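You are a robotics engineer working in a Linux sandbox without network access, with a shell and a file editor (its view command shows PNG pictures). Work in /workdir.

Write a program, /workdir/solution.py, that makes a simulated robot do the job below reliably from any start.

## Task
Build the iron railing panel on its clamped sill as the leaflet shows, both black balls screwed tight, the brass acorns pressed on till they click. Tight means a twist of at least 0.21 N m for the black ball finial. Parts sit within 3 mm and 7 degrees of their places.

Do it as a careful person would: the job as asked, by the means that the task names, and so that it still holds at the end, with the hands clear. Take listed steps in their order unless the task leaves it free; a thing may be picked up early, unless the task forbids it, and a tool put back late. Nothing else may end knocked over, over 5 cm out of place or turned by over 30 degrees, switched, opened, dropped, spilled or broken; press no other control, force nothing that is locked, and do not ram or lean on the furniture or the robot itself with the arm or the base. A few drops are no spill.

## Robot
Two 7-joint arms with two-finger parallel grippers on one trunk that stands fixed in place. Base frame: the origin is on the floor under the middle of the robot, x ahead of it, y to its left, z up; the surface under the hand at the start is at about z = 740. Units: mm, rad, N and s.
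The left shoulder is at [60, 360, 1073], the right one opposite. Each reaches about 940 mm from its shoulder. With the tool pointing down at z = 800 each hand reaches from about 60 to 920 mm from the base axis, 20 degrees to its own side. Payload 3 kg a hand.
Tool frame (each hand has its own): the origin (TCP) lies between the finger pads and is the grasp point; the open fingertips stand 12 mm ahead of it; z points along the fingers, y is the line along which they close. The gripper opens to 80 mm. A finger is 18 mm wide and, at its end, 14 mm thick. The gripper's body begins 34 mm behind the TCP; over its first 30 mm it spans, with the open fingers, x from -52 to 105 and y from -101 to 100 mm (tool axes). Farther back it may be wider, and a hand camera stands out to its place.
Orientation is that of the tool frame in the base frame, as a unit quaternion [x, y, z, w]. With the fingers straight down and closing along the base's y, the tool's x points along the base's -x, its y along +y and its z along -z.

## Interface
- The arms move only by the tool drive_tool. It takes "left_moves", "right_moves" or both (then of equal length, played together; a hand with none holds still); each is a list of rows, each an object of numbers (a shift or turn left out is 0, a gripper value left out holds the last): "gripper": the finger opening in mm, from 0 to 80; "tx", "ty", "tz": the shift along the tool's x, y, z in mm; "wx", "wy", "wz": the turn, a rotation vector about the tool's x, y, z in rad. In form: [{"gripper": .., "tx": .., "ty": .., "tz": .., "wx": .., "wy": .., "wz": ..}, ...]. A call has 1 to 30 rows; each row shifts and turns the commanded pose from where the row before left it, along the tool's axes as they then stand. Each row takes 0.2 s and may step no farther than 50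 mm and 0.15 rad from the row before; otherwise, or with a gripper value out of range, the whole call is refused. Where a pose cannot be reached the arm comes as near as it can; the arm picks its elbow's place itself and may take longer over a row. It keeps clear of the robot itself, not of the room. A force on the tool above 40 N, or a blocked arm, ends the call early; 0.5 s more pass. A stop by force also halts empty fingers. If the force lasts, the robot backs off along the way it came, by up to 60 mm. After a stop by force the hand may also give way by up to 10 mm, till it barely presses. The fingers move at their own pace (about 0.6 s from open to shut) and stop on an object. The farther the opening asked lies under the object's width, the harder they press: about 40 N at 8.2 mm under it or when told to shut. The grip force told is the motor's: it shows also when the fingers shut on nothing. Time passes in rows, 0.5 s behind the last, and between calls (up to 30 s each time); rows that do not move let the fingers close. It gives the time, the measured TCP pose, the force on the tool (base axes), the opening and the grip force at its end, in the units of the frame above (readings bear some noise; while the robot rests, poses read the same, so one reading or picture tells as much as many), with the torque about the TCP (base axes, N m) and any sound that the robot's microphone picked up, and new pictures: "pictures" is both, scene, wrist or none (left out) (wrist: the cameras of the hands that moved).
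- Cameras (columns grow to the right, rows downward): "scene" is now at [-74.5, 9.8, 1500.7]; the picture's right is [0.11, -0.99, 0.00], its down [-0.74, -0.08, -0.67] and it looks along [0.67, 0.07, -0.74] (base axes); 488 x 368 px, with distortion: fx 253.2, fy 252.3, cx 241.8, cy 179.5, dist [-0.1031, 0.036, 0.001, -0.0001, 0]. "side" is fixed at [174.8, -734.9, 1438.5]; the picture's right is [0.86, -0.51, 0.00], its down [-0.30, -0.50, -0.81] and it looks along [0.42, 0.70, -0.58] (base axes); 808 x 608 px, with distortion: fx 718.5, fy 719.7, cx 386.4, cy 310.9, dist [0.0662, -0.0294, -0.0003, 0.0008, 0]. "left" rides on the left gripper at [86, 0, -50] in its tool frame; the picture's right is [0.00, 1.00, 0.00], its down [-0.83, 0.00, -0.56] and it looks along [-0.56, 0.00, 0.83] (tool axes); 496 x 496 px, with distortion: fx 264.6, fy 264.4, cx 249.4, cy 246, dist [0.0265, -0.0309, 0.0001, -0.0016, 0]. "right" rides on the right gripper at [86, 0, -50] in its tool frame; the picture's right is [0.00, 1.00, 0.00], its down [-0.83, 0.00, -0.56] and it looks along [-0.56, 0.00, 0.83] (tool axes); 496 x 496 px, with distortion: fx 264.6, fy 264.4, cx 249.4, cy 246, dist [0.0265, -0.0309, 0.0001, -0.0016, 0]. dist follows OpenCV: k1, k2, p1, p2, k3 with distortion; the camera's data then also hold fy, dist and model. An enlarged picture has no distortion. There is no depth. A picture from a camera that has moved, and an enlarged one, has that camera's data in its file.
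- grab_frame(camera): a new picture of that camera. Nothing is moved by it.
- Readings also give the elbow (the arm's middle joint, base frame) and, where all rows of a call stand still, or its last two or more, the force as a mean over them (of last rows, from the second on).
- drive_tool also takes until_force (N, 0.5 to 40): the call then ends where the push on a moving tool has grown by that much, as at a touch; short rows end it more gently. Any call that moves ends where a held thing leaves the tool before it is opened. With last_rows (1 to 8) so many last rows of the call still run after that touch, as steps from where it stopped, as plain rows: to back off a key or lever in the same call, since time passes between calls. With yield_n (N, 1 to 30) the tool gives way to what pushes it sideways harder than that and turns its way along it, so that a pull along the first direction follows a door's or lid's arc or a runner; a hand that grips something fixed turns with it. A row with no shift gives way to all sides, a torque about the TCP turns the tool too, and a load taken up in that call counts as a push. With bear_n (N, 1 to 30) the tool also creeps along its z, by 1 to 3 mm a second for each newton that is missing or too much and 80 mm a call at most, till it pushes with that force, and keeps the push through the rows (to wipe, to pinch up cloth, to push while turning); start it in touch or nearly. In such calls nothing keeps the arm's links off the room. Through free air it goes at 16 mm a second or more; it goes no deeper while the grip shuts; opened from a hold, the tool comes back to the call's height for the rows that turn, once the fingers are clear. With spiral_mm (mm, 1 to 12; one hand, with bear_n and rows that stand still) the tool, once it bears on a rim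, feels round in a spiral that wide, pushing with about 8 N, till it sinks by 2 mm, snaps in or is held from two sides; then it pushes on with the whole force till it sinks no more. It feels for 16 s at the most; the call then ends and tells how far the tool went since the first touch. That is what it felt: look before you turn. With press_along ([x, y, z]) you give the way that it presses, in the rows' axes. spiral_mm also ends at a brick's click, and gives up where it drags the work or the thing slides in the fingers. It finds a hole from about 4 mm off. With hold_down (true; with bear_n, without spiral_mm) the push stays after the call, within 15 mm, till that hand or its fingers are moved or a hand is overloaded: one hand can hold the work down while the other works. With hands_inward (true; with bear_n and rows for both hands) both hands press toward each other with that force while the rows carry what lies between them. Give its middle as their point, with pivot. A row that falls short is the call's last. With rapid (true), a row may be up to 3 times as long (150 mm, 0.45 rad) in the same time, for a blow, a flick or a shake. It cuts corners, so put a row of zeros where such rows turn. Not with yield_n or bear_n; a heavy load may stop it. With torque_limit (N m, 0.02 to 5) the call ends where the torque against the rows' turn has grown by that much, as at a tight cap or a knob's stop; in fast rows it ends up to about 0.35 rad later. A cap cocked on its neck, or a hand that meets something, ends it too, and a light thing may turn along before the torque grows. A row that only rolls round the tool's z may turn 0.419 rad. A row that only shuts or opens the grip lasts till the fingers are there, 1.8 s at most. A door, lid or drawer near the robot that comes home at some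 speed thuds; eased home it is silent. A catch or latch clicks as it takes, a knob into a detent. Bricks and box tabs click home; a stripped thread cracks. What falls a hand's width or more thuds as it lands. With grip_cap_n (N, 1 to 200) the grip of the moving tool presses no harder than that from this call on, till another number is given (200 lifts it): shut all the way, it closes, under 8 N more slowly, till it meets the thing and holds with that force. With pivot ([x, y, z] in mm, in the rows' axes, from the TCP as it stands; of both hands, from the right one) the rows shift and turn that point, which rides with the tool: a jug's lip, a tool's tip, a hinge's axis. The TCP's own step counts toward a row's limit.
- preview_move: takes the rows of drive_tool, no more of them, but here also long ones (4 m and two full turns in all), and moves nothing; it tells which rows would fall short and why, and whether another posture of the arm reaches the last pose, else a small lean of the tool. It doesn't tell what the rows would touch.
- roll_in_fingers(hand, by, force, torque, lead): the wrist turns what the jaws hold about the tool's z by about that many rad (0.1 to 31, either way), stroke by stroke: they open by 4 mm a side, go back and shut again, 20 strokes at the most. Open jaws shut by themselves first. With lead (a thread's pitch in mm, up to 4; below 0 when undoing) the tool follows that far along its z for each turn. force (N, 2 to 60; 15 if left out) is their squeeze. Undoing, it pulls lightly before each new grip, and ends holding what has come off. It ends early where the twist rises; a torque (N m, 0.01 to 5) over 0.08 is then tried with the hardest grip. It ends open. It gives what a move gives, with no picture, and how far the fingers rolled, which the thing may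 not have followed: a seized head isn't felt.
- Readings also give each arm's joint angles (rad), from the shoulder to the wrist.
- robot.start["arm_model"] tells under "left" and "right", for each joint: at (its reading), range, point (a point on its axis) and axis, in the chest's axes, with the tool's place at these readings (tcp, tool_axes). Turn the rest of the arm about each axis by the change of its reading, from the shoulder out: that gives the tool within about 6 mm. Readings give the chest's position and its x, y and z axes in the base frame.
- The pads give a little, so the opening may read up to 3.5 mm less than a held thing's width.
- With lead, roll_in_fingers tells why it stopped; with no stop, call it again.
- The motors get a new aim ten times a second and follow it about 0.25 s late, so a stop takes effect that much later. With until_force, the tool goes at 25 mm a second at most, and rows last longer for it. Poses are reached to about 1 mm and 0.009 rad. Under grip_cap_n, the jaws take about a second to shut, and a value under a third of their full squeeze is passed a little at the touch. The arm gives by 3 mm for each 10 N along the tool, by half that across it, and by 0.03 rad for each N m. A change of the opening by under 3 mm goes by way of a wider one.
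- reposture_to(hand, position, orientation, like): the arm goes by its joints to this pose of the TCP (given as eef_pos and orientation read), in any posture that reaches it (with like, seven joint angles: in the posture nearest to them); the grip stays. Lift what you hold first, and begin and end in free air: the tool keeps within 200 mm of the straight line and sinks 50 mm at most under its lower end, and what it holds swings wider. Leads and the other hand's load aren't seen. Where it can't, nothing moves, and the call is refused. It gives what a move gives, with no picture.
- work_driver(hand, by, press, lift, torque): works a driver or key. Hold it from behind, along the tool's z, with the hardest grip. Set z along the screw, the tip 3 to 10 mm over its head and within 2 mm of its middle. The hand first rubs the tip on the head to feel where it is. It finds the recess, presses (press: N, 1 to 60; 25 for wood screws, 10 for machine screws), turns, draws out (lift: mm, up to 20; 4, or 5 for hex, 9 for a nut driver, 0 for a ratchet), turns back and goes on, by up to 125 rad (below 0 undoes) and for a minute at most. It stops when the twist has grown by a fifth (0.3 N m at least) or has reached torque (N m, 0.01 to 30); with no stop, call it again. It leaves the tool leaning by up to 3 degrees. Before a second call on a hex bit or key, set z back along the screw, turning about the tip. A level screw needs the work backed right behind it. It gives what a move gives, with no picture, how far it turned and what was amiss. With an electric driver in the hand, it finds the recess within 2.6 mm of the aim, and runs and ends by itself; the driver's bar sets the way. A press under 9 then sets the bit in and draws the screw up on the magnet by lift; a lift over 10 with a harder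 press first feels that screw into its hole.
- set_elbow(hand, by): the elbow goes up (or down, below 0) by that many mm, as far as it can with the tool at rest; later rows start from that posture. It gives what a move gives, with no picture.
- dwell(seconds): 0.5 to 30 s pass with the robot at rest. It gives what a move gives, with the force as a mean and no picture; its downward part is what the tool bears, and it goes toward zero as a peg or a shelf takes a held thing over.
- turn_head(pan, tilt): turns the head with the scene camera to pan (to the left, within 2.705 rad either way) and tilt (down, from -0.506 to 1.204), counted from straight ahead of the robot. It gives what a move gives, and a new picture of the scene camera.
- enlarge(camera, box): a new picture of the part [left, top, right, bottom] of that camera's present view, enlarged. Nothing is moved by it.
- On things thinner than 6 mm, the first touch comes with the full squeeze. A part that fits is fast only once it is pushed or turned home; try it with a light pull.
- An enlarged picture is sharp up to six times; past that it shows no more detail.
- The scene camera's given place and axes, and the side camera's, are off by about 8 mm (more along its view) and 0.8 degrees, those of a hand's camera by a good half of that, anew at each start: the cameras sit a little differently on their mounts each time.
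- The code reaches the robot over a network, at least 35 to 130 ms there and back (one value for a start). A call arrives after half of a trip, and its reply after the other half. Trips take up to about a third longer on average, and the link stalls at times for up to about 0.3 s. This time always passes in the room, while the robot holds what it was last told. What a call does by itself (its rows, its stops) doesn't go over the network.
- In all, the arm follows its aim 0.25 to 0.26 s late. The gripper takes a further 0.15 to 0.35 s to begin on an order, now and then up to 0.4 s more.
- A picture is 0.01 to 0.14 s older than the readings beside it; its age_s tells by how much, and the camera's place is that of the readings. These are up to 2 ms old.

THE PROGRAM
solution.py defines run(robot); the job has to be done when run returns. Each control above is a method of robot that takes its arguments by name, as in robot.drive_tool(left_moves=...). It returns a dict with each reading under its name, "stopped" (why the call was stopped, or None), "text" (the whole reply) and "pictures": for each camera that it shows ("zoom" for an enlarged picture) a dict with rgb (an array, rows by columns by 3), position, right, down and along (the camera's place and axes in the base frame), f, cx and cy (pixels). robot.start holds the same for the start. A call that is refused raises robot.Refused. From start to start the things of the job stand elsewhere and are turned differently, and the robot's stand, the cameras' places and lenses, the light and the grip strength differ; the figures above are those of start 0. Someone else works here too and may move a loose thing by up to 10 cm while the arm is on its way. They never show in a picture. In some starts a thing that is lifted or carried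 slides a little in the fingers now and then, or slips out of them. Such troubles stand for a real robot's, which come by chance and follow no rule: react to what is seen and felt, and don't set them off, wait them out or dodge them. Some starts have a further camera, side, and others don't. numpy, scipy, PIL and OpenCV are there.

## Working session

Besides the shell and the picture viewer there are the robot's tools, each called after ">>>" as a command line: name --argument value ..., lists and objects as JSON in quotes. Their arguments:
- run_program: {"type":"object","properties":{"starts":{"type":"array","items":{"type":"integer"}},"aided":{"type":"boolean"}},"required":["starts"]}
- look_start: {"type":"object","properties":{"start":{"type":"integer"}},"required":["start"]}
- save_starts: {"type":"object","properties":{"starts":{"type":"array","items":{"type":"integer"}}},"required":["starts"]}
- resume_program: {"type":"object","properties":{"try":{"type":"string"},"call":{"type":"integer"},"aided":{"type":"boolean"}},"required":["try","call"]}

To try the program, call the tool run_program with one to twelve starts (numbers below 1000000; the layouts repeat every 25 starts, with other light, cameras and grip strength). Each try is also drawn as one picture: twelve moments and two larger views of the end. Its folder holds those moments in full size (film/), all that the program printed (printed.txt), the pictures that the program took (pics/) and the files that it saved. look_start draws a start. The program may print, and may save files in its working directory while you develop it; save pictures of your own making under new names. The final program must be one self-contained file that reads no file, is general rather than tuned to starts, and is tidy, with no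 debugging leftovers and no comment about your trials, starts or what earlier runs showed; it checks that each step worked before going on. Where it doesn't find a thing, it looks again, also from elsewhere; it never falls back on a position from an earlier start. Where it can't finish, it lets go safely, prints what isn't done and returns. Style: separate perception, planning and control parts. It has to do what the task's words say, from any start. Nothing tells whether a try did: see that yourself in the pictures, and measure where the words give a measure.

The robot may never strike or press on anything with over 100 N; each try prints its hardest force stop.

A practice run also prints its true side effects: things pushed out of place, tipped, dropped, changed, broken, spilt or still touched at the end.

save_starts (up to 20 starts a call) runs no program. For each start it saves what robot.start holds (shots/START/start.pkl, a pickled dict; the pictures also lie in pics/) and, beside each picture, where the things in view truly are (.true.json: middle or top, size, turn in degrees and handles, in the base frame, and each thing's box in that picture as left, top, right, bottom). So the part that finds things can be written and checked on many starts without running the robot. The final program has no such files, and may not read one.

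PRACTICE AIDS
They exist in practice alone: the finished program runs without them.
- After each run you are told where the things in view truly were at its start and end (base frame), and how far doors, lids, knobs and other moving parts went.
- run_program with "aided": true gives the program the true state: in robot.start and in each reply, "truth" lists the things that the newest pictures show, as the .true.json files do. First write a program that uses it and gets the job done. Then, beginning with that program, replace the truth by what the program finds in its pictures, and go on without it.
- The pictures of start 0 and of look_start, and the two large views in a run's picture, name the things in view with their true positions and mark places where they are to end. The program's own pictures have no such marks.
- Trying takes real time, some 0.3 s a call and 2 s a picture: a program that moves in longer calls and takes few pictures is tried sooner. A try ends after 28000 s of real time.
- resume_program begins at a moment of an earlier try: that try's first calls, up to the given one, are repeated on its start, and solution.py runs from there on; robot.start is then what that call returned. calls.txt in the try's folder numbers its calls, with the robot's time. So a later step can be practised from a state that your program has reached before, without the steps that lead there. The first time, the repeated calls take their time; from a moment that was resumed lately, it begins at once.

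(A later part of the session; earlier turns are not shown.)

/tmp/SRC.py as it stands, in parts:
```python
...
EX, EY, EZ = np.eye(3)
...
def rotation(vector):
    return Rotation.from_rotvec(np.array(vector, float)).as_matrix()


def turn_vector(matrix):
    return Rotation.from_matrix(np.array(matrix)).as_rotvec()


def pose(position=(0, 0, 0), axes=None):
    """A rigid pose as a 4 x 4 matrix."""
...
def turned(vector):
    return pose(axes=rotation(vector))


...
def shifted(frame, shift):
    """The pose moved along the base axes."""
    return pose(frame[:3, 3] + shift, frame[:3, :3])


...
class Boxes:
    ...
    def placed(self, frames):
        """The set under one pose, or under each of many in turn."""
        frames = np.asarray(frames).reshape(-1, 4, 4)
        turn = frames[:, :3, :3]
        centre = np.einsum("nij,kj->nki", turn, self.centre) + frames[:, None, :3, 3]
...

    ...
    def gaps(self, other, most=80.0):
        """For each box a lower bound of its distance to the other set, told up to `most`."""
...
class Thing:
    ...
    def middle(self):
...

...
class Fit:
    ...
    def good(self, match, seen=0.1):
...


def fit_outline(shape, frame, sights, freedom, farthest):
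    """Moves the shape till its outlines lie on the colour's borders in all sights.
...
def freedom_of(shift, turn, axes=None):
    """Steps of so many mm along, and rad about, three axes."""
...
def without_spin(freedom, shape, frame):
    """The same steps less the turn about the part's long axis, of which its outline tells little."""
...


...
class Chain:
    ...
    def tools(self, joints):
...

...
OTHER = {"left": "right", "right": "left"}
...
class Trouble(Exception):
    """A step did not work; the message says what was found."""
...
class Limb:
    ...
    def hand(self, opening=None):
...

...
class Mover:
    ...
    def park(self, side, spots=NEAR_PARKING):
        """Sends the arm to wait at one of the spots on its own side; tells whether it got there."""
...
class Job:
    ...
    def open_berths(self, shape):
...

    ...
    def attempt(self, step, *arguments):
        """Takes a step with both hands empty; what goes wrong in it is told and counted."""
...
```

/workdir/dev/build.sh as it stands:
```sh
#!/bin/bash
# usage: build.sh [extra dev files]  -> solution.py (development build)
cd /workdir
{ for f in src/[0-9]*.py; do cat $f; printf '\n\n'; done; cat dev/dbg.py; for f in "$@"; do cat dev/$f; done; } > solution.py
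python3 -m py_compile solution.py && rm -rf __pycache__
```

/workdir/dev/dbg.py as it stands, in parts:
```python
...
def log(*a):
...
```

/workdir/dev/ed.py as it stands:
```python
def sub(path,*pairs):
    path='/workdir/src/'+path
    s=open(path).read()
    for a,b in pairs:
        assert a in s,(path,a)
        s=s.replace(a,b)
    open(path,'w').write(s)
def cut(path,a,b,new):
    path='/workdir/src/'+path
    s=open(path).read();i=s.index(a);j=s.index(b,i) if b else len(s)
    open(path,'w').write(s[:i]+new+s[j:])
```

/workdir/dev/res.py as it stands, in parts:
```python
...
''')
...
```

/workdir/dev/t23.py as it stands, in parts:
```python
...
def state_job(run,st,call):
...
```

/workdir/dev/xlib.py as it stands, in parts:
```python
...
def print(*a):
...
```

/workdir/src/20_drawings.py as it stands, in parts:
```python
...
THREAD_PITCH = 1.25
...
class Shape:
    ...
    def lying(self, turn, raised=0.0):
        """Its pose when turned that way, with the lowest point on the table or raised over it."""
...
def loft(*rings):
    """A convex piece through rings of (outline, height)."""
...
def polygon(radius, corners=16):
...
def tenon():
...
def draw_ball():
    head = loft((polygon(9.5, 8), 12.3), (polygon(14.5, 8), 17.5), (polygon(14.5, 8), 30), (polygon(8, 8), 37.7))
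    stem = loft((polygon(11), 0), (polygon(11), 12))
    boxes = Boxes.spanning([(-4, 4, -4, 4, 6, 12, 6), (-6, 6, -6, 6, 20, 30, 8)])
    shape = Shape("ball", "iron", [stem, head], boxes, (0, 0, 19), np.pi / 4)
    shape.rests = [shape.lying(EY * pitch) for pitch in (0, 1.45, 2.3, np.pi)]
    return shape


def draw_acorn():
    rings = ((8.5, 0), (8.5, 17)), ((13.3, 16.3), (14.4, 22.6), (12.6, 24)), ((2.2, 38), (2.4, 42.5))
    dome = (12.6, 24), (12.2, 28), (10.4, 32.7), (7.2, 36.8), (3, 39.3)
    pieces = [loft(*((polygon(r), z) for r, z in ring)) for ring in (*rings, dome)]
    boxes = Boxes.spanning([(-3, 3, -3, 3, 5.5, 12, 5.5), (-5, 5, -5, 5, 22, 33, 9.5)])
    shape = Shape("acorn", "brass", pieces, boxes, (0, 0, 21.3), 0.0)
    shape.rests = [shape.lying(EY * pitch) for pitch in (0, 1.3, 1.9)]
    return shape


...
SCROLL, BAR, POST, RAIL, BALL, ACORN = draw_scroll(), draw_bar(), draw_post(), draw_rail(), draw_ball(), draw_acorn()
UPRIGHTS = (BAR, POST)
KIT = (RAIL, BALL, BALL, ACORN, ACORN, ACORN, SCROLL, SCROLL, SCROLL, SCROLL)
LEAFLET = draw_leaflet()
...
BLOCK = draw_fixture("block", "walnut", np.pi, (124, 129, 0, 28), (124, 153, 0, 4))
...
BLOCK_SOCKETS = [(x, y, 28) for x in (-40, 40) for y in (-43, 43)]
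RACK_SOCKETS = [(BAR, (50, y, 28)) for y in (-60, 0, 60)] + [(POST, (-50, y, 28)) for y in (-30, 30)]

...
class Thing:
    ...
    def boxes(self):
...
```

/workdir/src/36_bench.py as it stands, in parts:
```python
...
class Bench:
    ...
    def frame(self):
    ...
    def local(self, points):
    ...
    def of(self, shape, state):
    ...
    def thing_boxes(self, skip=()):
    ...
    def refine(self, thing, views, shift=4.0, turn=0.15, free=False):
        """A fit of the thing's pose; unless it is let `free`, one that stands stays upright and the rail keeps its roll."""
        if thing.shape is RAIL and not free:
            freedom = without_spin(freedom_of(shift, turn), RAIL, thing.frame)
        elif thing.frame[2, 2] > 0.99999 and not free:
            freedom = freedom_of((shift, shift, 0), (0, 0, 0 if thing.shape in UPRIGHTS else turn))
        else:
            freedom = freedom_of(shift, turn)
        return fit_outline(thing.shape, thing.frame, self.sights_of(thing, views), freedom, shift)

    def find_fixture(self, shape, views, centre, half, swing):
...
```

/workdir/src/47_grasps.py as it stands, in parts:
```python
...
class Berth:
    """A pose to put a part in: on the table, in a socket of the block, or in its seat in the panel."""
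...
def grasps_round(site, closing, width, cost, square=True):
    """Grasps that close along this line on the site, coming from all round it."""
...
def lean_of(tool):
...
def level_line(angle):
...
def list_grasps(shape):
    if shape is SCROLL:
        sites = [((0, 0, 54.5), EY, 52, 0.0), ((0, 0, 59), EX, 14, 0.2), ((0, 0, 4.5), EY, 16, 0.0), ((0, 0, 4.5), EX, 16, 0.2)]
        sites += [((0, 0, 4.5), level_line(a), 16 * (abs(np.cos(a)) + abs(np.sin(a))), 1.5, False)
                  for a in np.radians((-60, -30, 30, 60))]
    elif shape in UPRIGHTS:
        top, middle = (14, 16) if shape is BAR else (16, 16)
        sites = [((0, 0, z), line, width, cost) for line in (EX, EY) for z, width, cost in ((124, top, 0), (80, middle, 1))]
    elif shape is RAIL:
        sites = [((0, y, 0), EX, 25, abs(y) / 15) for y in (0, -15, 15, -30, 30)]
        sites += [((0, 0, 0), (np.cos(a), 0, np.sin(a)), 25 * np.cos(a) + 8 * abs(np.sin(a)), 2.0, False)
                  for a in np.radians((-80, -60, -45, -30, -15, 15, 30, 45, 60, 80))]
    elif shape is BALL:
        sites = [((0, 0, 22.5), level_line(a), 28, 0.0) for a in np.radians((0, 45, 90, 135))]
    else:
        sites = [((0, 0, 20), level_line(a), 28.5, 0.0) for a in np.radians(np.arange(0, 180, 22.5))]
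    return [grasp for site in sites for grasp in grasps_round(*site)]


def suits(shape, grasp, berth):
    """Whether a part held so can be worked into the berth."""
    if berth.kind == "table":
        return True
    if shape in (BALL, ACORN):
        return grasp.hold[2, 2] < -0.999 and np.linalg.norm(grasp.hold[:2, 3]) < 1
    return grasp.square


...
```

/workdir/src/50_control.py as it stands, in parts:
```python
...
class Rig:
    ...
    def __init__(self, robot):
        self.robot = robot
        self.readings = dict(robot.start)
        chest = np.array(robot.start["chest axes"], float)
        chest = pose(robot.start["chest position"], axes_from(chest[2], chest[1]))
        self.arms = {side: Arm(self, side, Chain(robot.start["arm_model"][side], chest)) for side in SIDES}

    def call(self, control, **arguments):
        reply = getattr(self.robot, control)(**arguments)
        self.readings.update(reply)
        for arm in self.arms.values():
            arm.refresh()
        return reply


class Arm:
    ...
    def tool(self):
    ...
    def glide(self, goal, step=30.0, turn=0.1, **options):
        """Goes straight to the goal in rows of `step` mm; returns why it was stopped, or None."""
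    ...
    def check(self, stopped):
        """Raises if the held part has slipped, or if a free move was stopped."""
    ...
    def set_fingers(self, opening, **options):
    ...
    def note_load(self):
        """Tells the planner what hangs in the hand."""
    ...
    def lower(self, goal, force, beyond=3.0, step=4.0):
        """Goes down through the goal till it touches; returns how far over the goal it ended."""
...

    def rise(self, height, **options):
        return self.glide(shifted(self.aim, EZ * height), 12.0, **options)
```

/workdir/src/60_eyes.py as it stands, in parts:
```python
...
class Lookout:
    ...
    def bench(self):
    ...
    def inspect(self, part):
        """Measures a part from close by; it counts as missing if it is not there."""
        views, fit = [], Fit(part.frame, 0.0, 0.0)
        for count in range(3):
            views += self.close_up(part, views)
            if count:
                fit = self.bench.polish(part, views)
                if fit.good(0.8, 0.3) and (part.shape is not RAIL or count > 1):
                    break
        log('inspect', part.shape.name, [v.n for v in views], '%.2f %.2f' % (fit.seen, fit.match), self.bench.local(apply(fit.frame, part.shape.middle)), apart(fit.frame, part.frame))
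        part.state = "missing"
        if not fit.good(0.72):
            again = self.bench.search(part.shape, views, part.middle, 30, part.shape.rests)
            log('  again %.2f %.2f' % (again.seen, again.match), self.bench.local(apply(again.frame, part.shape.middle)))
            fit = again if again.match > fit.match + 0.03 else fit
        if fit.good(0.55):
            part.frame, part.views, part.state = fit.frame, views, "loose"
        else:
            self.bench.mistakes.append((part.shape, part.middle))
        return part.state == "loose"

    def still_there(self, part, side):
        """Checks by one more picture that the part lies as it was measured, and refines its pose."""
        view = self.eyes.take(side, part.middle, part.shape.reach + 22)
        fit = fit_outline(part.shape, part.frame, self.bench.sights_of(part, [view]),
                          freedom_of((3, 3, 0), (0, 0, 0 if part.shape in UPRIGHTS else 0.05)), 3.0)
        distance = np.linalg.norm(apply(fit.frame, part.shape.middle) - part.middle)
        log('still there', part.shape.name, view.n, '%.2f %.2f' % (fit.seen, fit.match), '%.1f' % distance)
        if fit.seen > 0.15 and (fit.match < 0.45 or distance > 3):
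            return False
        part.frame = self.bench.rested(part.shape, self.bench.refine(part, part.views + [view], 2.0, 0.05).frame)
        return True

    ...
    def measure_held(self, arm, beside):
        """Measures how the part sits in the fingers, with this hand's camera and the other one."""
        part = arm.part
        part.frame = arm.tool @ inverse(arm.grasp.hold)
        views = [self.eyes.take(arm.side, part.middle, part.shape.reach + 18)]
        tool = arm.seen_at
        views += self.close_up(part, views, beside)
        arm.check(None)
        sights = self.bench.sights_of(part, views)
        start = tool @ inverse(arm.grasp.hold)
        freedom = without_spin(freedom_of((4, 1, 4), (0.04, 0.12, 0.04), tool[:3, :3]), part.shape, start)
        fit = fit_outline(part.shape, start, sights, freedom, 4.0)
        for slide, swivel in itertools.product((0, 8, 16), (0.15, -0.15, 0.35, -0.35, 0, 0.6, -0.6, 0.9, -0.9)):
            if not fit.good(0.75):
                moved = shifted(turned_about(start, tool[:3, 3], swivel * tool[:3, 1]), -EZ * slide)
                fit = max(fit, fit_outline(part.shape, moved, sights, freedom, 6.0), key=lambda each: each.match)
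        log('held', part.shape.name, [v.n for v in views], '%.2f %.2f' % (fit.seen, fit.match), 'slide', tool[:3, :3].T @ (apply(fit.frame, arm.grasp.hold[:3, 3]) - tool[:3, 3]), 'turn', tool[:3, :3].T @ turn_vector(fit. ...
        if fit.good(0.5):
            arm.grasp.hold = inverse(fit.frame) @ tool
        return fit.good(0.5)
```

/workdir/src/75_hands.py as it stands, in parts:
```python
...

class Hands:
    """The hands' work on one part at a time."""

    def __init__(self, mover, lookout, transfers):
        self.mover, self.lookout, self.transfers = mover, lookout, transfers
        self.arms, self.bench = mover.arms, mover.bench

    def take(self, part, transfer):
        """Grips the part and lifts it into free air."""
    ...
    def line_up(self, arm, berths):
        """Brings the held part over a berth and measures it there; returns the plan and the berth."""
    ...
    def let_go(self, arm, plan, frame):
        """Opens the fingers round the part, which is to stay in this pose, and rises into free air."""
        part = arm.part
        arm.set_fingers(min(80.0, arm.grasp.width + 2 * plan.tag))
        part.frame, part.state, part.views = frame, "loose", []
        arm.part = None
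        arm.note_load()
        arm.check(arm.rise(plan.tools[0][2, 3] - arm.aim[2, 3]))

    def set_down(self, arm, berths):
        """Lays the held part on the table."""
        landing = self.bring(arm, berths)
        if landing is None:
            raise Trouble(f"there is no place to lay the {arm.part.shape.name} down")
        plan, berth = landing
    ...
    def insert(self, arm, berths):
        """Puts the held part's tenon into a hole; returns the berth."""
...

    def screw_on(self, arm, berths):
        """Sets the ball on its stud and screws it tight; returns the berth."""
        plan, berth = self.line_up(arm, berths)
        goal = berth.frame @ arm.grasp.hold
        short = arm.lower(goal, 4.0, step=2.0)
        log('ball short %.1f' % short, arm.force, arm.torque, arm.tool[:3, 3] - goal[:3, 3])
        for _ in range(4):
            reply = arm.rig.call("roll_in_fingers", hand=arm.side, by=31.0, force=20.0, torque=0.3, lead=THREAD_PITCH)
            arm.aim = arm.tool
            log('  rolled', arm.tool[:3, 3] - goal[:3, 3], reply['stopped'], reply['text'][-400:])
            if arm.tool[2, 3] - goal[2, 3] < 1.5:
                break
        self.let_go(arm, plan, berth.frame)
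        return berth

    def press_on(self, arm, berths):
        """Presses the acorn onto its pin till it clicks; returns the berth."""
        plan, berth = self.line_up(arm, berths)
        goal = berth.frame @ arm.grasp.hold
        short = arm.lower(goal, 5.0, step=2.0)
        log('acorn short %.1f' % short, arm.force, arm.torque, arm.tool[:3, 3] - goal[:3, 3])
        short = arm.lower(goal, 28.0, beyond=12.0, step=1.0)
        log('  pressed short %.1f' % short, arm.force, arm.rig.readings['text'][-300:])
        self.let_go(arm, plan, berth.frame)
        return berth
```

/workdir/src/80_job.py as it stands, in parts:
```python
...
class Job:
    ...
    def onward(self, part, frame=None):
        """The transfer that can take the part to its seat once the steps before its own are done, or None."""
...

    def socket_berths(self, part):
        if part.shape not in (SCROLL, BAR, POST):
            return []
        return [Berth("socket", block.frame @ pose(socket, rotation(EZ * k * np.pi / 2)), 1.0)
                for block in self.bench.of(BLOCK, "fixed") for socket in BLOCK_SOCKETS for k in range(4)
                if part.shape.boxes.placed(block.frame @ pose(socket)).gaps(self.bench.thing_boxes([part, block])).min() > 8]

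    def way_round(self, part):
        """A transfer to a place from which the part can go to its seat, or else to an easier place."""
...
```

```bash
cd /workdir; python3 - <<'E'
import sys; sys.path.insert(0,'dev')
from ed import *
sub('20_drawings.py',
("loft((polygon(9.5, 8), 12.3), (polygon(14.5, 8), 17.5), (polygon(14.5, 8), 30), (polygon(8, 8), 37.7))","loft((polygon(9.8, 8), 12.1), (polygon(14.35, 8), 19.1), (polygon(14.35, 8), 30.7), (polygon(8, 8), 37.6))"),
("rings = ((8.5, 0), (8.5, 17)), ((13.3, 16.3), (14.4, 22.6), (12.6, 24)), ((2.2, 38), (2.4, 42.5))","rings = ((8.4, 0), (8.4, 17)), ((13.2, 16.6), (14.5, 23), (12.5, 24)), ((1.8, 38), (2.4, 42.9))"),
("dome = (12.6, 24), (12.2, 28), (10.4, 32.7), (7.2, 36.8), (3, 39.3)","dome = (12.5, 24), (12.25, 28), (11.2, 32.7), (8.15, 36.8), (3.6, 39.3)"),
("for pitch in (0, 1.45, 2.3, np.pi)]","for pitch in (0, 1.55, 2.3, np.pi)]"),
("UPRIGHTS = (BAR, POST)\n","UPRIGHTS, FINIALS = (BAR, POST), (BALL, ACORN)\n"))
sub('47_grasps.py',('''    if berth.kind == "table":
        return True
    if shape in (BALL, ACORN):
        return grasp.hold[2, 2] < -0.999 and np.linalg.norm(grasp.hold[:2, 3]) < 1
''','''    if berth.kind == "table":
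        return True
    if shape is BALL:
        return grasp.hold[2, 2] < -0.998 and np.linalg.norm(grasp.hold[:2, 3]) < 1.5
'''),("sites = [((0, 0, 22.5), level_line(a), 28, 0.0)","sites = [((0, 0, 24), level_line(a), 28, 0.0)"),("level_line(a), 28.5, 0.0)","level_line(a), 28, 0.0)"))
sub('36_bench.py',('''        else:
            freedom = freedom_of(shift, turn)
''','''        elif thing.shape is ACORN:
            freedom = without_spin(freedom_of(shift, turn), ACORN, thing.frame)
        else:
            freedom = freedom_of(shift, turn)
'''),("0 if thing.shape in UPRIGHTS else turn","0 if thing.shape in (BAR, POST, ACORN) else turn"))
sub('60_eyes.py',('''        log('held', part.shape.name''','''        if part.shape in FINIALS:
            unturned = fit_outline(part.shape, start, sights, freedom_of((4, 1, 4), 0.0, tool[:3, :3]), 4.0)
            log('  unturned %.2f' % unturned.match)
            fit = unturned if unturned.match > fit.match - 0.1 else fit
        log('held', part.shape.name'''),("if not fit.good(0.75):","if not fit.good(0.65 if part.shape is ACORN else 0.75):"),
("0 if part.shape in UPRIGHTS else 0.05","0 if part.shape in (BAR, POST, ACORN) else 0.05"),
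("if fit.good(0.8, 0.3) and","if fit.good(0.7 if part.shape is ACORN else 0.8, 0.3) and"))
sub('50_control.py',("        self.readings = dict(robot.start)\n","        self.readings = dict(robot.start)\n        self.sounds = []\n"),
("        self.readings.update(reply)\n","""        self.readings.update(reply)
        self.sounds += [line for line in reply["text"].splitlines() if line.startswith("heard")]
"""),
('''    def rise(self, height, **options):
        return self.glide(shifted(self.aim, EZ * height), 12.0, **options)
''','''    def rise(self, height, step=12.0, **options):
        return self.glide(shifted(self.aim, EZ * height), step, **options)

    def rise_clear(self, plan):
        """Goes back up to the height at which the plan began."""
        self.check(self.rise(plan.tools[0][2, 3] - self.aim[2, 3]))

    def roll(self, by, lead, torque):
        """Turns what stands between the fingers, stroke by stroke; returns why that ended early, or None."""
        reply = self.rig.call("roll_in_fingers", hand=self.side, by=by, force=20.0, torque=torque, lead=lead)
        self.aim, self.moved = self.tool, True
        return reply["stopped"]

    def twist(self, angle, **options):
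        """Turns about the tool's z; returns the torque with which it then turns what it holds."""
        self.glide(self.aim @ turned(EZ * angle), turn=0.04, **options)
        return float(-self.torque @ self.tool[:3, 2])
'''))
sub('75_hands.py',("arm.check(arm.rise(plan.tools[0][2, 3] - arm.aim[2, 3]))","arm.rise_clear(plan)"))
cut('75_hands.py','    def screw_on',None,'''    def screw_on(self, arm, berths):
        """Sets the ball on its stud and screws it tight; returns the berth."""
        for _ in range(3):
            plan, berth = self.line_up(arm, berths)
            self.mover.park(OTHER[arm.side])
            goal = berth.frame @ arm.grasp.hold
            short = arm.lower(goal, 4.0, step=2.0)
            log('ball short %.1f' % short, arm.force, arm.torque, arm.tool[:3, 3] - goal[:3, 3])
            if short < STUD_SHOWING - 1.0:
                self.hand_over(arm, berth.frame)
                tight = self.run_down(arm, goal)
                arm.rise_clear(plan)
                if not tight:
                    raise Trouble("the ball did not come tight")
                return berth
            arm.rise_clear(plan)
        raise Trouble("the ball did not go onto its stud")

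    def run_down(self, arm, goal):
        """Rolls the ball down its thread and twists it tight; tells whether it took the twist."""
        for _ in range(7):
            stopped = arm.roll(31.0, THREAD_PITCH, TIGHTENING)
            log('  rolled', arm.tool[:3, 3] - goal[:3, 3], stopped, arm.rig.readings['fingers rolled'], turn_vector(goal[:3, :3].T @ arm.tool[:3, :3]))
            spin = turn_vector(goal[:3, :3].T @ arm.tool[:3, :3])[2]
            arm.check(arm.glide(goal @ turned(EZ * spin), 2.0))
            if stopped and self.tighten(arm):
                return True
        return False

    def tighten(self, arm):
        """Twists the ball till the wrist feels it tight, then turns the post back square in its hole."""
        opening = arm.gap
        idle = arm.twist(0.0)
        arm.set_fingers(0)
        twists = [arm.twist(0.0) - idle]
        while twists[-1] < TIGHTENING and len(twists) < 30:
            twists.append(arm.twist(0.02) - idle)
        log('  twists', idle, arm.gap, np.array(twists))
        tight = twists[-1] >= TIGHTENING
        back = []
        if tight:
            while len(back) < 25 and (not back or back[-1] > 0.04):
                back.append(arm.twist(-0.02) - idle)
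            back += [arm.twist(-0.03) - idle for _ in range(3)]
            log('  back', np.array(back))
        arm.set_fingers(opening)
        return tight

    def press_on(self, arm, berths):
        """Presses the acorn onto its pin till it clicks; returns the berth."""
        for _ in range(3):
            plan, berth = self.line_up(arm, berths)
            goal = berth.frame @ arm.grasp.hold
            arm.rig.sounds.clear()
            short = arm.lower(goal, 6.0, step=2.0)
            log('acorn short %.1f' % short, arm.force, arm.torque, arm.tool[:3, 3] - goal[:3, 3], arm.rig.sounds)
            if short < PIN_SHOWING - 4:
                short = arm.lower(goal, 20.0, beyond=10.0, step=1.0)
                log('  pressed short %.1f' % short, arm.force, arm.rig.sounds)
                clicked = any("snap" in sound or "click" in sound for sound in arm.rig.sounds)
                if clicked or self.holds_fast(arm, goal):
                    self.let_go(arm, plan, berth.frame)
                    return berth
            arm.rise_clear(plan)
        raise Trouble("the acorn did not click onto its pin")

    @staticmethod
    def holds_fast(arm, goal):
        """Whether the held part stays in its seat under a light pull."""
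        arm.glide(goal, 2.0)
        fast = arm.glide(shifted(goal, EZ * 6), 1.0, until_force=4.0) is not None
        if fast:
            arm.lower(goal, 10.0, step=1.0)
        return fast
''')
sub('75_hands.py',('''        part = arm.part
        arm.set_fingers(min(80.0, arm.grasp.width + 2 * plan.tag))
        part.frame, part.state, part.views = frame, "loose", []
        arm.part = None
        arm.note_load()
        arm.rise_clear(plan)
''','''        arm.set_fingers(min(80.0, arm.grasp.width + 2 * plan.tag))
        self.hand_over(arm, frame)
        arm.rise_clear(plan)

    @staticmethod
    def hand_over(arm, frame):
        """Notes that the part rests in this pose and no longer on the hand."""
        arm.part.frame, arm.part.state, arm.part.views = frame, "loose", []
        arm.part = None
        arm.note_load()
'''),('class Hands:','''STUD_SHOWING, PIN_SHOWING = 11.0, 13.0
TIGHTENING = 0.3


class Hands:'''))
sub('80_job.py',('''        if part.shape not in (SCROLL, BAR, POST):
            return []
        return [Berth("socket", block.frame @ pose(socket, rotation(EZ * k * np.pi / 2)), 1.0)
                for block in self.bench.of(BLOCK, "fixed") for socket in BLOCK_SOCKETS for k in range(4)
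                if part.shape.boxes.placed(block.frame @ pose(socket)).gaps(self.bench.thing_boxes([part, block])).min() > 8]
''','''        """Places to stand the part up on the block: in a socket, or on its top if it has no tenon."""
        if part.shape is RAIL:
            return []
        kind, spots, turns = ("table", BLOCK_TOPS, 8) if part.shape in FINIALS else ("socket", BLOCK_SOCKETS, 4)
        return [Berth(kind, block.frame @ pose(spot, rotation(EZ * 2 * np.pi * k / turns)), 1.0)
                for block in self.bench.of(BLOCK, "fixed") for spot in spots for k in range(turns)
                if part.shape.boxes.placed(block.frame @ pose(spot)).gaps(self.bench.thing_boxes([part, block])).min() > 8]
'''),("socket_berths","block_berths"),("if shape in (BALL, ACORN):","if shape in FINIALS:"))
sub('20_drawings.py',("RACK_SOCKETS =","BLOCK_TOPS = [(-40, 0, 28), (40, 0, 28), (0, 43, 28), (0, -43, 28)]\nRACK_SOCKETS ="))
E
cat > dev/t26.py <<'E'
from t23 import *
job=state_job(14,4,567);b=job.bench
rng=np.random.default_rng(0)
for shape,pitch in ((BALL,1.45),(BALL,1.57),(BALL,2.3),(BALL,np.pi),(ACORN,1.3),(ACORN,1.9)):
    p=b.of(shape,'loose')[0];old=p.frame
    for k in range(4):
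        while True:
            p.frame=b.frame@pose((rng.uniform(-200,200),rng.uniform(-520,520),0),rotation(EZ*rng.uniform(0,6.3)))@shape.lying(EY*pitch)
            if p.boxes().gaps(b.thing_boxes([p])).min()>5: break
        t0=time.time();w=job.onward(p) or job.way_round(p)
        print(shape.name,round(pitch,2),b.local(p.middle).round(),'%.1fs'%(time.time()-t0),w and (w.side,w.berth.kind,b.local(w.berth.frame[:3,3]).round().tolist(),'up %.2f'%w.berth.frame[2,2],round(w.cost,2),round(lean_of(p.frame@w.grasp.hold),2),round(lean_of(w.berth.frame@w.grasp.hold),2)))
    p.frame=old
E
cd dev; python3 t26.py
```

```text
ball 1.45 [  55. -239.   13.] 0.7s None
ball 1.45 [-193.  326.   13.] 1.8s ('left', 'table', [-165.0, 325.0, 0.0], 'up 1.00', np.float64(6.13), 0.66, 0.79)
ball 1.45 [174. 328.  13.] 2.0s ('left', 'table', [160.0, 450.0, 0.0], 'up 1.00', np.float64(5.1), 0.4, 1.05)
ball 1.45 [ 143. -485.   13.] 1.3s ('right', 'table', [135.0, -475.0, 0.0], 'up 1.00', np.float64(2.79), 0.93, 0.52)
ball 1.57 [-130.  378.   13.] 1.3s ('right', 'table', [-140.0, 500.0, 0.0], 'up 1.00', np.float64(4.96), 0.52, 1.05)
ball 1.57 [-80. -80.  13.] 1.9s ('right', 'table', [-140.0, -294.0, 13.0], 'up 0.02', np.float64(5.21), 0.26, 0.28)
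ball 1.57 [-150.  177.   13.] 1.3s ('left', 'table', [-165.0, 250.0, 0.0], 'up 1.00', np.float64(6.22), 0.78, 0.79)
ball 1.57 [  75. -116.   13.] 1.7s None
ball 2.3 [89. 26. 18.] 0.8s None
ball 2.3 [-57.  74.  18.] 1.3s None
ball 2.3 [ 156. -284.   18.] 1.4s ('right', 'table', [169.0, -384.0, 13.0], 'up 0.02', np.float64(4.68), 0.47, 0.28)
ball 2.3 [-166.  346.   18.] 2.0s ('left', 'table', [-121.0, 500.0, 13.0], 'up 0.02', np.float64(4.85), 0.47, 0.28)
ball 3.14 [-104.  392.   19.] 1.6s ('left', 'table', [-126.0, 500.0, 31.0], 'up -0.67', np.float64(9.14), 0.52, 0.32)
ball 3.14 [ 119. -280.   19.] 3.5s None
ball 3.14 [-120.  460.   19.] 6.4s ('right', 'table', [-184.0, 400.0, 13.0], 'up 0.02', np.float64(9.59), 0.79, 0.81)
ball 3.14 [-24. 473.  19.] 5.2s None
acorn 1.3 [180. -42.  14.] 1.0s None
acorn 1.3 [ 173. -400.   14.] 0.7s ('right', 'seat', [0.0, 0.0, 172.0], 'up 1.00', np.float64(2.24), 0.78, 0.52)
acorn 1.3 [171. 487.  14.] 1.0s ('left', 'seat', [0.0, -75.0, 172.0], 'up 1.00', np.float64(2.49), 0.51, 0.79)
acorn 1.3 [145. 500.  14.] 0.7s ('left', 'seat', [0.0, -75.0, 172.0], 'up 1.00', np.float64(2.12), 0.51, 0.79)
acorn 1.9 [-140.  492.   14.] 0.9s ('left', 'seat', [0.0, -75.0, 172.0], 'up 1.00', np.float64(3.07), 0.85, 1.05)
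acorn 1.9 [129. -21.  14.] 1.0s None
acorn 1.9 [121. 440.  14.] 1.3s ('left', 'seat', [0.0, -75.0, 172.0], 'up 1.00', np.float64(4.47), 0.33, 1.57)
acorn 1.9 [-184.  241.   14.] 0.8s ('left', 'seat', [0.0, -75.0, 172.0], 'up 1.00', np.float64(3.32), 0.85, 1.05)
```

```bash
cd /workdir; python3 - <<'E'
import sys; sys.path.insert(0,'dev')
from ed import *
sub('47_grasps.py',('''    return [grasp for site in sites for grasp in grasps_round(*site)]''','''    if shape in FINIALS:
        sites += [(shape.middle, EZ, 2 * shape.middle[2], 2.5, False)]
        sites += [((0, 0, 23), (0, side, 1), 32, 3.0, False) for side in (-1, 1)]
    return [grasp for site in sites for grasp in grasps_round(*site)]'''))
E
cd dev; python3 t26.py | grep -c None; cd ..; cat > dev/b2.py <<'E'
def body(job):
    job.setbacks=0
    for shape,n in ((RAIL,1),(BALL,2),(ACORN,5)):
        for k in range(n+1):
            if job.open_berths(shape): job.attempt(job.advance,shape)
        if shape is RAIL and job.open_berths(shape): return
E
python3 dev/res.py 13 4 522 b2.py
```

```text
7
```

>>> resume_program --try "013_start4" --call 522

```text
start 4: the program ran to its end; ended at 1643 s after 306 calls; force stops 0; side effects: none; picture: runs/015_start4/film.png
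truly, at the start (base frame, mm): twisted bar middle [605.0, 315.0, 835.0], turned -90.0 degrees; twisted bar middle [605.0, 255.0, 835.0], turned -90.0 degrees; twisted bar middle [605.0, 195.0, 835.0], turned -90.0 degrees; plain end post middle [505.0, 285.0, 834.0], turned -90.0 degrees; plain end post middle [505.0, 225.0, 834.0], turned -90.0 degrees; heart scroll middle [528.0, -223.0, 767.0], turned 68.0 degrees; heart scroll middle [471.0, -354.0, 748.0], turned -129.0 degrees; heart scroll middle [371.0, -271.0, 748.0], turned -177.0 degrees; heart scroll middle [683.0, -308.0, 748.0], turned 9.0 degrees; punched top rail middle [406.0, 2.0, 755.0], turned -94.0 degrees; black ball finial middle [645.0, 51.0, 759.0], turned -9.0 degrees; black ball finial middle [404.0, 333.0, 759.0], turned 57.0 degrees; brass acorn finial middle [517.0, -28.0, 761.0], turned -33.0 degrees; brass acorn finial middle [432.0, -517.0, 761.0], turned -34.0 degrees; brass acorn finial middle [473.0, -448.0, 761.0], turned -5.0 degrees; leaflet middle [862.0, -161.0, 873.0], turned -91.0 degrees
truly, at the end (base frame, mm): twisted bar middle [565.0, -5.0, 836.0], turned -90.0 degrees; twisted bar middle [565.0, -80.0, 836.0], turned -90.0 degrees; twisted bar middle [565.0, -155.0, 836.0], turned -90.0 degrees; plain end post middle [565.0, -230.0, 835.0], turned -97.0 degrees; plain end post middle [565.0, 70.0, 835.0], turned -97.0 degrees; heart scroll middle [565.0, 32.0, 793.0], turned -91.0 degrees; heart scroll middle [565.0, -192.0, 793.0], turned -90.0 degrees; heart scroll middle [565.0, -117.0, 793.0], turned -90.0 degrees; heart scroll middle [565.0, -42.0, 793.0], turned 89.0 degrees; punched top rail middle [565.0, -80.0, 908.0], turned -90.0 degrees; black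 ball finial middle [565.0, -230.0, 931.0], turned -47.0 degrees; black ball finial middle [565.0, 70.0, 931.0], turned 47.0 degrees; brass acorn finial middle [565.0, -155.0, 934.0], turned -48.0 degrees; brass acorn finial middle [565.0, -4.0, 934.0], turned 156.0 degrees; brass acorn finial middle [565.0, -80.0, 934.0], turned -165.0 degrees; leaflet middle [862.0, -161.0, 873.0], turned -91.0 degrees
```

```bash
cd /workdir; cut -c1-260 runs/015_start4/out.txt | tail -n +10; grep -n "heard" runs/015_start4/trace.txt | cut -c1-200
```

```text
rail short 0.0 [-0.2  1.2 -3.2] [-0.01 -0.01  0.03] [-0.53 -0.32  0.02]
seated? rail [8, 9] 0.43 0.98 [-0.22  0.34 -0.19] lean 0.001
-- call 576 t 948.4 real 111 cpu 5
inspect ball [10, 11] 1.00 0.91 [184.82 224.75  19.  ] (0.11401407098234874, 0.0023373911853255594)
transfer ball [184.82 224.75  19.  ] -> seat [   0.  -150.   171.8] left width 28 cost 1.25 leans 0.00 0.00
still there ball 12 1.00 0.92 0.2
grip ball left short 0.3 gap 28.3 of 28.0 [-1.1 -0.4  2.4] lean 0.00
  unturned 0.96
held ball [13, 14] 0.57 0.96 slide [ 0.15  0.17 -0.27] turn [0. 0. 0.]
ball short 7.9 [-0.1  1.7 -0.8] [0.   0.02 0.04] [0.12 0.03 7.87]
  rolled [0.32 0.23 4.87] None 18.5 [-0.01 -0.01  2.8 ]
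  rolled [ 0.62 -0.47 -1.83] None 15.708 [0.   0.02 2.81]
  rolled [ 0.12 -0.17 -0.83] the twist at the wrist rose to the torque asked for 4.102 [-0.    0.   -0.23]
  twists -0.009956133247759177 28.4 [0.03 0.25 0.32]
  back [ 0.05 -0.21 -0.21 -0.3  -0.26]
seated? ball [15, 16] 0.53 0.75 [-0.9   1.37  0.01] lean 0.046
-- call 629 t 1187.3 real 414 cpu 8
inspect ball [17, 18] 1.00 0.89 [-161.32  412.5    19.  ] (0.38261942159842827, 0.0318728294878462)
transfer ball [-161.32  412.5    19.  ] -> seat [  0.  150.  171.8] left width 28 cost 1.32 leans 0.00 0.00
still there ball 19 1.00 0.90 0.2
grip ball left short -0.9 gap 28.1 of 28.0 [0.2 0.3 0.7] lean 0.00
  unturned 0.98
held ball [20, 21] 0.53 0.98 slide [ 0.59  0.4  -0.04] turn [0. 0. 0.]
ball short 8.0 [ 0.2 -0.6 -0.9] [ 0.01 -0.13  0.01] [0.27 0.15 8.04]
  rolled [0.17 1.35 4.84] None 19.373 [ 0.   -0.01 -2.61]
  rolled [-0.83  0.35 -0.96] None 15.708 [-0.01 -0.01 -2.6 ]
  rolled [-0.03  0.25 -0.86] the twist at the wrist rose to the torque asked for 2.374 [ 0.01 -0.    2.72]
  twists -0.01998535143058689 28.4 [-0.04  0.36]
  back [-0.14 -0.23 -0.21 -0.15]
seated? ball [22, 23] 0.51 0.71 [ 0.84 -1.57  0.01] lean 0.045
-- call 677 t 1401.0 real 625 cpu 11
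inspect acorn [24, 25, 26] 1.00 0.74 [ -91.43 -368.14   21.3 ] (0.4225121809370746, 0.0)
transfer acorn [ -91.43 -368.14   21.3 ] -> seat [  0.  -75.  171.8] right width 28 cost 0.47 leans 0.00 0.00
still there acorn 27 1.00 0.79 0.5
grip acorn right short 0.3 gap 27.8 of 28.0 [0.3 0.4 0.1] lean 0.00
  unturned 0.71
held acorn [28, 29] 0.76 0.71 slide [-0.65  0.51 -0.07] turn [0. 0. 0.]
acorn short 0.5 [ 0.7  0.5 -2.7] [-0.01  0.07  0.04] [-0.46  0.56  0.47] ['heard: snap']
  pressed short 0.3 [-1.4  0.  -0.3] ['heard: snap']
seated? acorn [30, 31] 1.00 0.84 [0.1 0.9 0.7] lean 0.021
-- call 721 t 1473.9 real 705 cpu 14
inspect acorn [32, 33, 34] 1.00 0.00 [-131.93 -436.26   21.3 ] (0.0, 0.0)
  again 0.00 0.00 [-565.02   79.51 -718.84]
  found? acorn [-214.54 -417.97   21.3 ] 1.00 0.69
-- call 741 t 1501.9 real 727 cpu 16
inspect acorn [37, 38] 1.00 0.87 [235.07 373.87  21.3 ] (0.8794700887691475, 0.0)
transfer acorn [235.07 373.87  21.3 ] -> seat [  0.  -75.  171.8] left width 28 cost 0.85 leans 0.00 0.00
still there acorn 39 1.00 0.87 0.1
grip acorn left short -0.3 gap 27.9 of 28.0 [0.6 0.1 0.3] lean 0.00
  unturned 0.65
held acorn [40, 41] 0.78 0.65 slide [ 0.23 -0.16 -0.18] turn [0. 0. 0.]
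acorn short 0.8 [ 0.8  0.5 -2.6] [0.01 0.   0.01] [0.12 0.08 0.78] ['heard: snap']
  pressed short 0.6 [-2.8  3.3 16.3] ['heard: snap']
seated? acorn [42, 43] 1.00 0.77 [-0.15 -0.14  0.77] lean 0.006
-- call 777 t 1558.8 real 782 cpu 18
inspect acorn [44, 45, 46] 1.00 0.23 [-215.37 -417.92   21.3 ] (0.8665193482278336, 0.0)
  again 1.00 0.90 [-214.48 -419.73   14.93]
transfer acorn [-214.48 -419.73   14.93] -> seat [  0.   75.  171.8] right width 28 cost 8.25 leans 0.34 1.57
still there acorn 47 1.00 0.92 0.7
grip acorn right short -0.5 gap 27.7 of 28.0 [ 0.  -0.2 -0.6] lean 0.33
  unturned 0.58
held acorn [48, 49] 0.64 0.58 slide [-0.93  0.64  0.59] turn [0. 0. 0.]
acorn short -0.0 [-0.1  0.4  0.2] [-0.07 -0.01 -0.02] [ 0.06 -0.61 -0.03] ['heard: snap']
  pressed short -0.2 [-0.7 -0.5 -0.4] ['heard: snap']
seated? acorn [50, 51] 1.00 0.83 [-0.07  0.25  0.84] lean 0.004
-- call 828 t 1642.7 real 869 cpu 24
time 868.9503061771393 23.977729288
188:710 689/2.1 1457.5 drive_tool {'right_moves': 2, 'until_force': 6.0} ['heard: snap', "stopped in row 2 (right hand): the force on the tool changed by as much as was asked; the commanded pose now l
245:767 766/1.6 1542.7 drive_tool {'left_moves': 2, 'until_force': 6.0} ['heard: snap', "stopped in row 2 (left hand): the force on the tool changed by as much as was asked; the commanded pose now lie
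293:815 852/2.4 1623.8 drive_tool {'right_moves': 2, 'until_force': 6.0} ['heard: snap', "stopped in row 2 (right hand): the force on the tool changed by as much as was asked; the commanded pose now l
```

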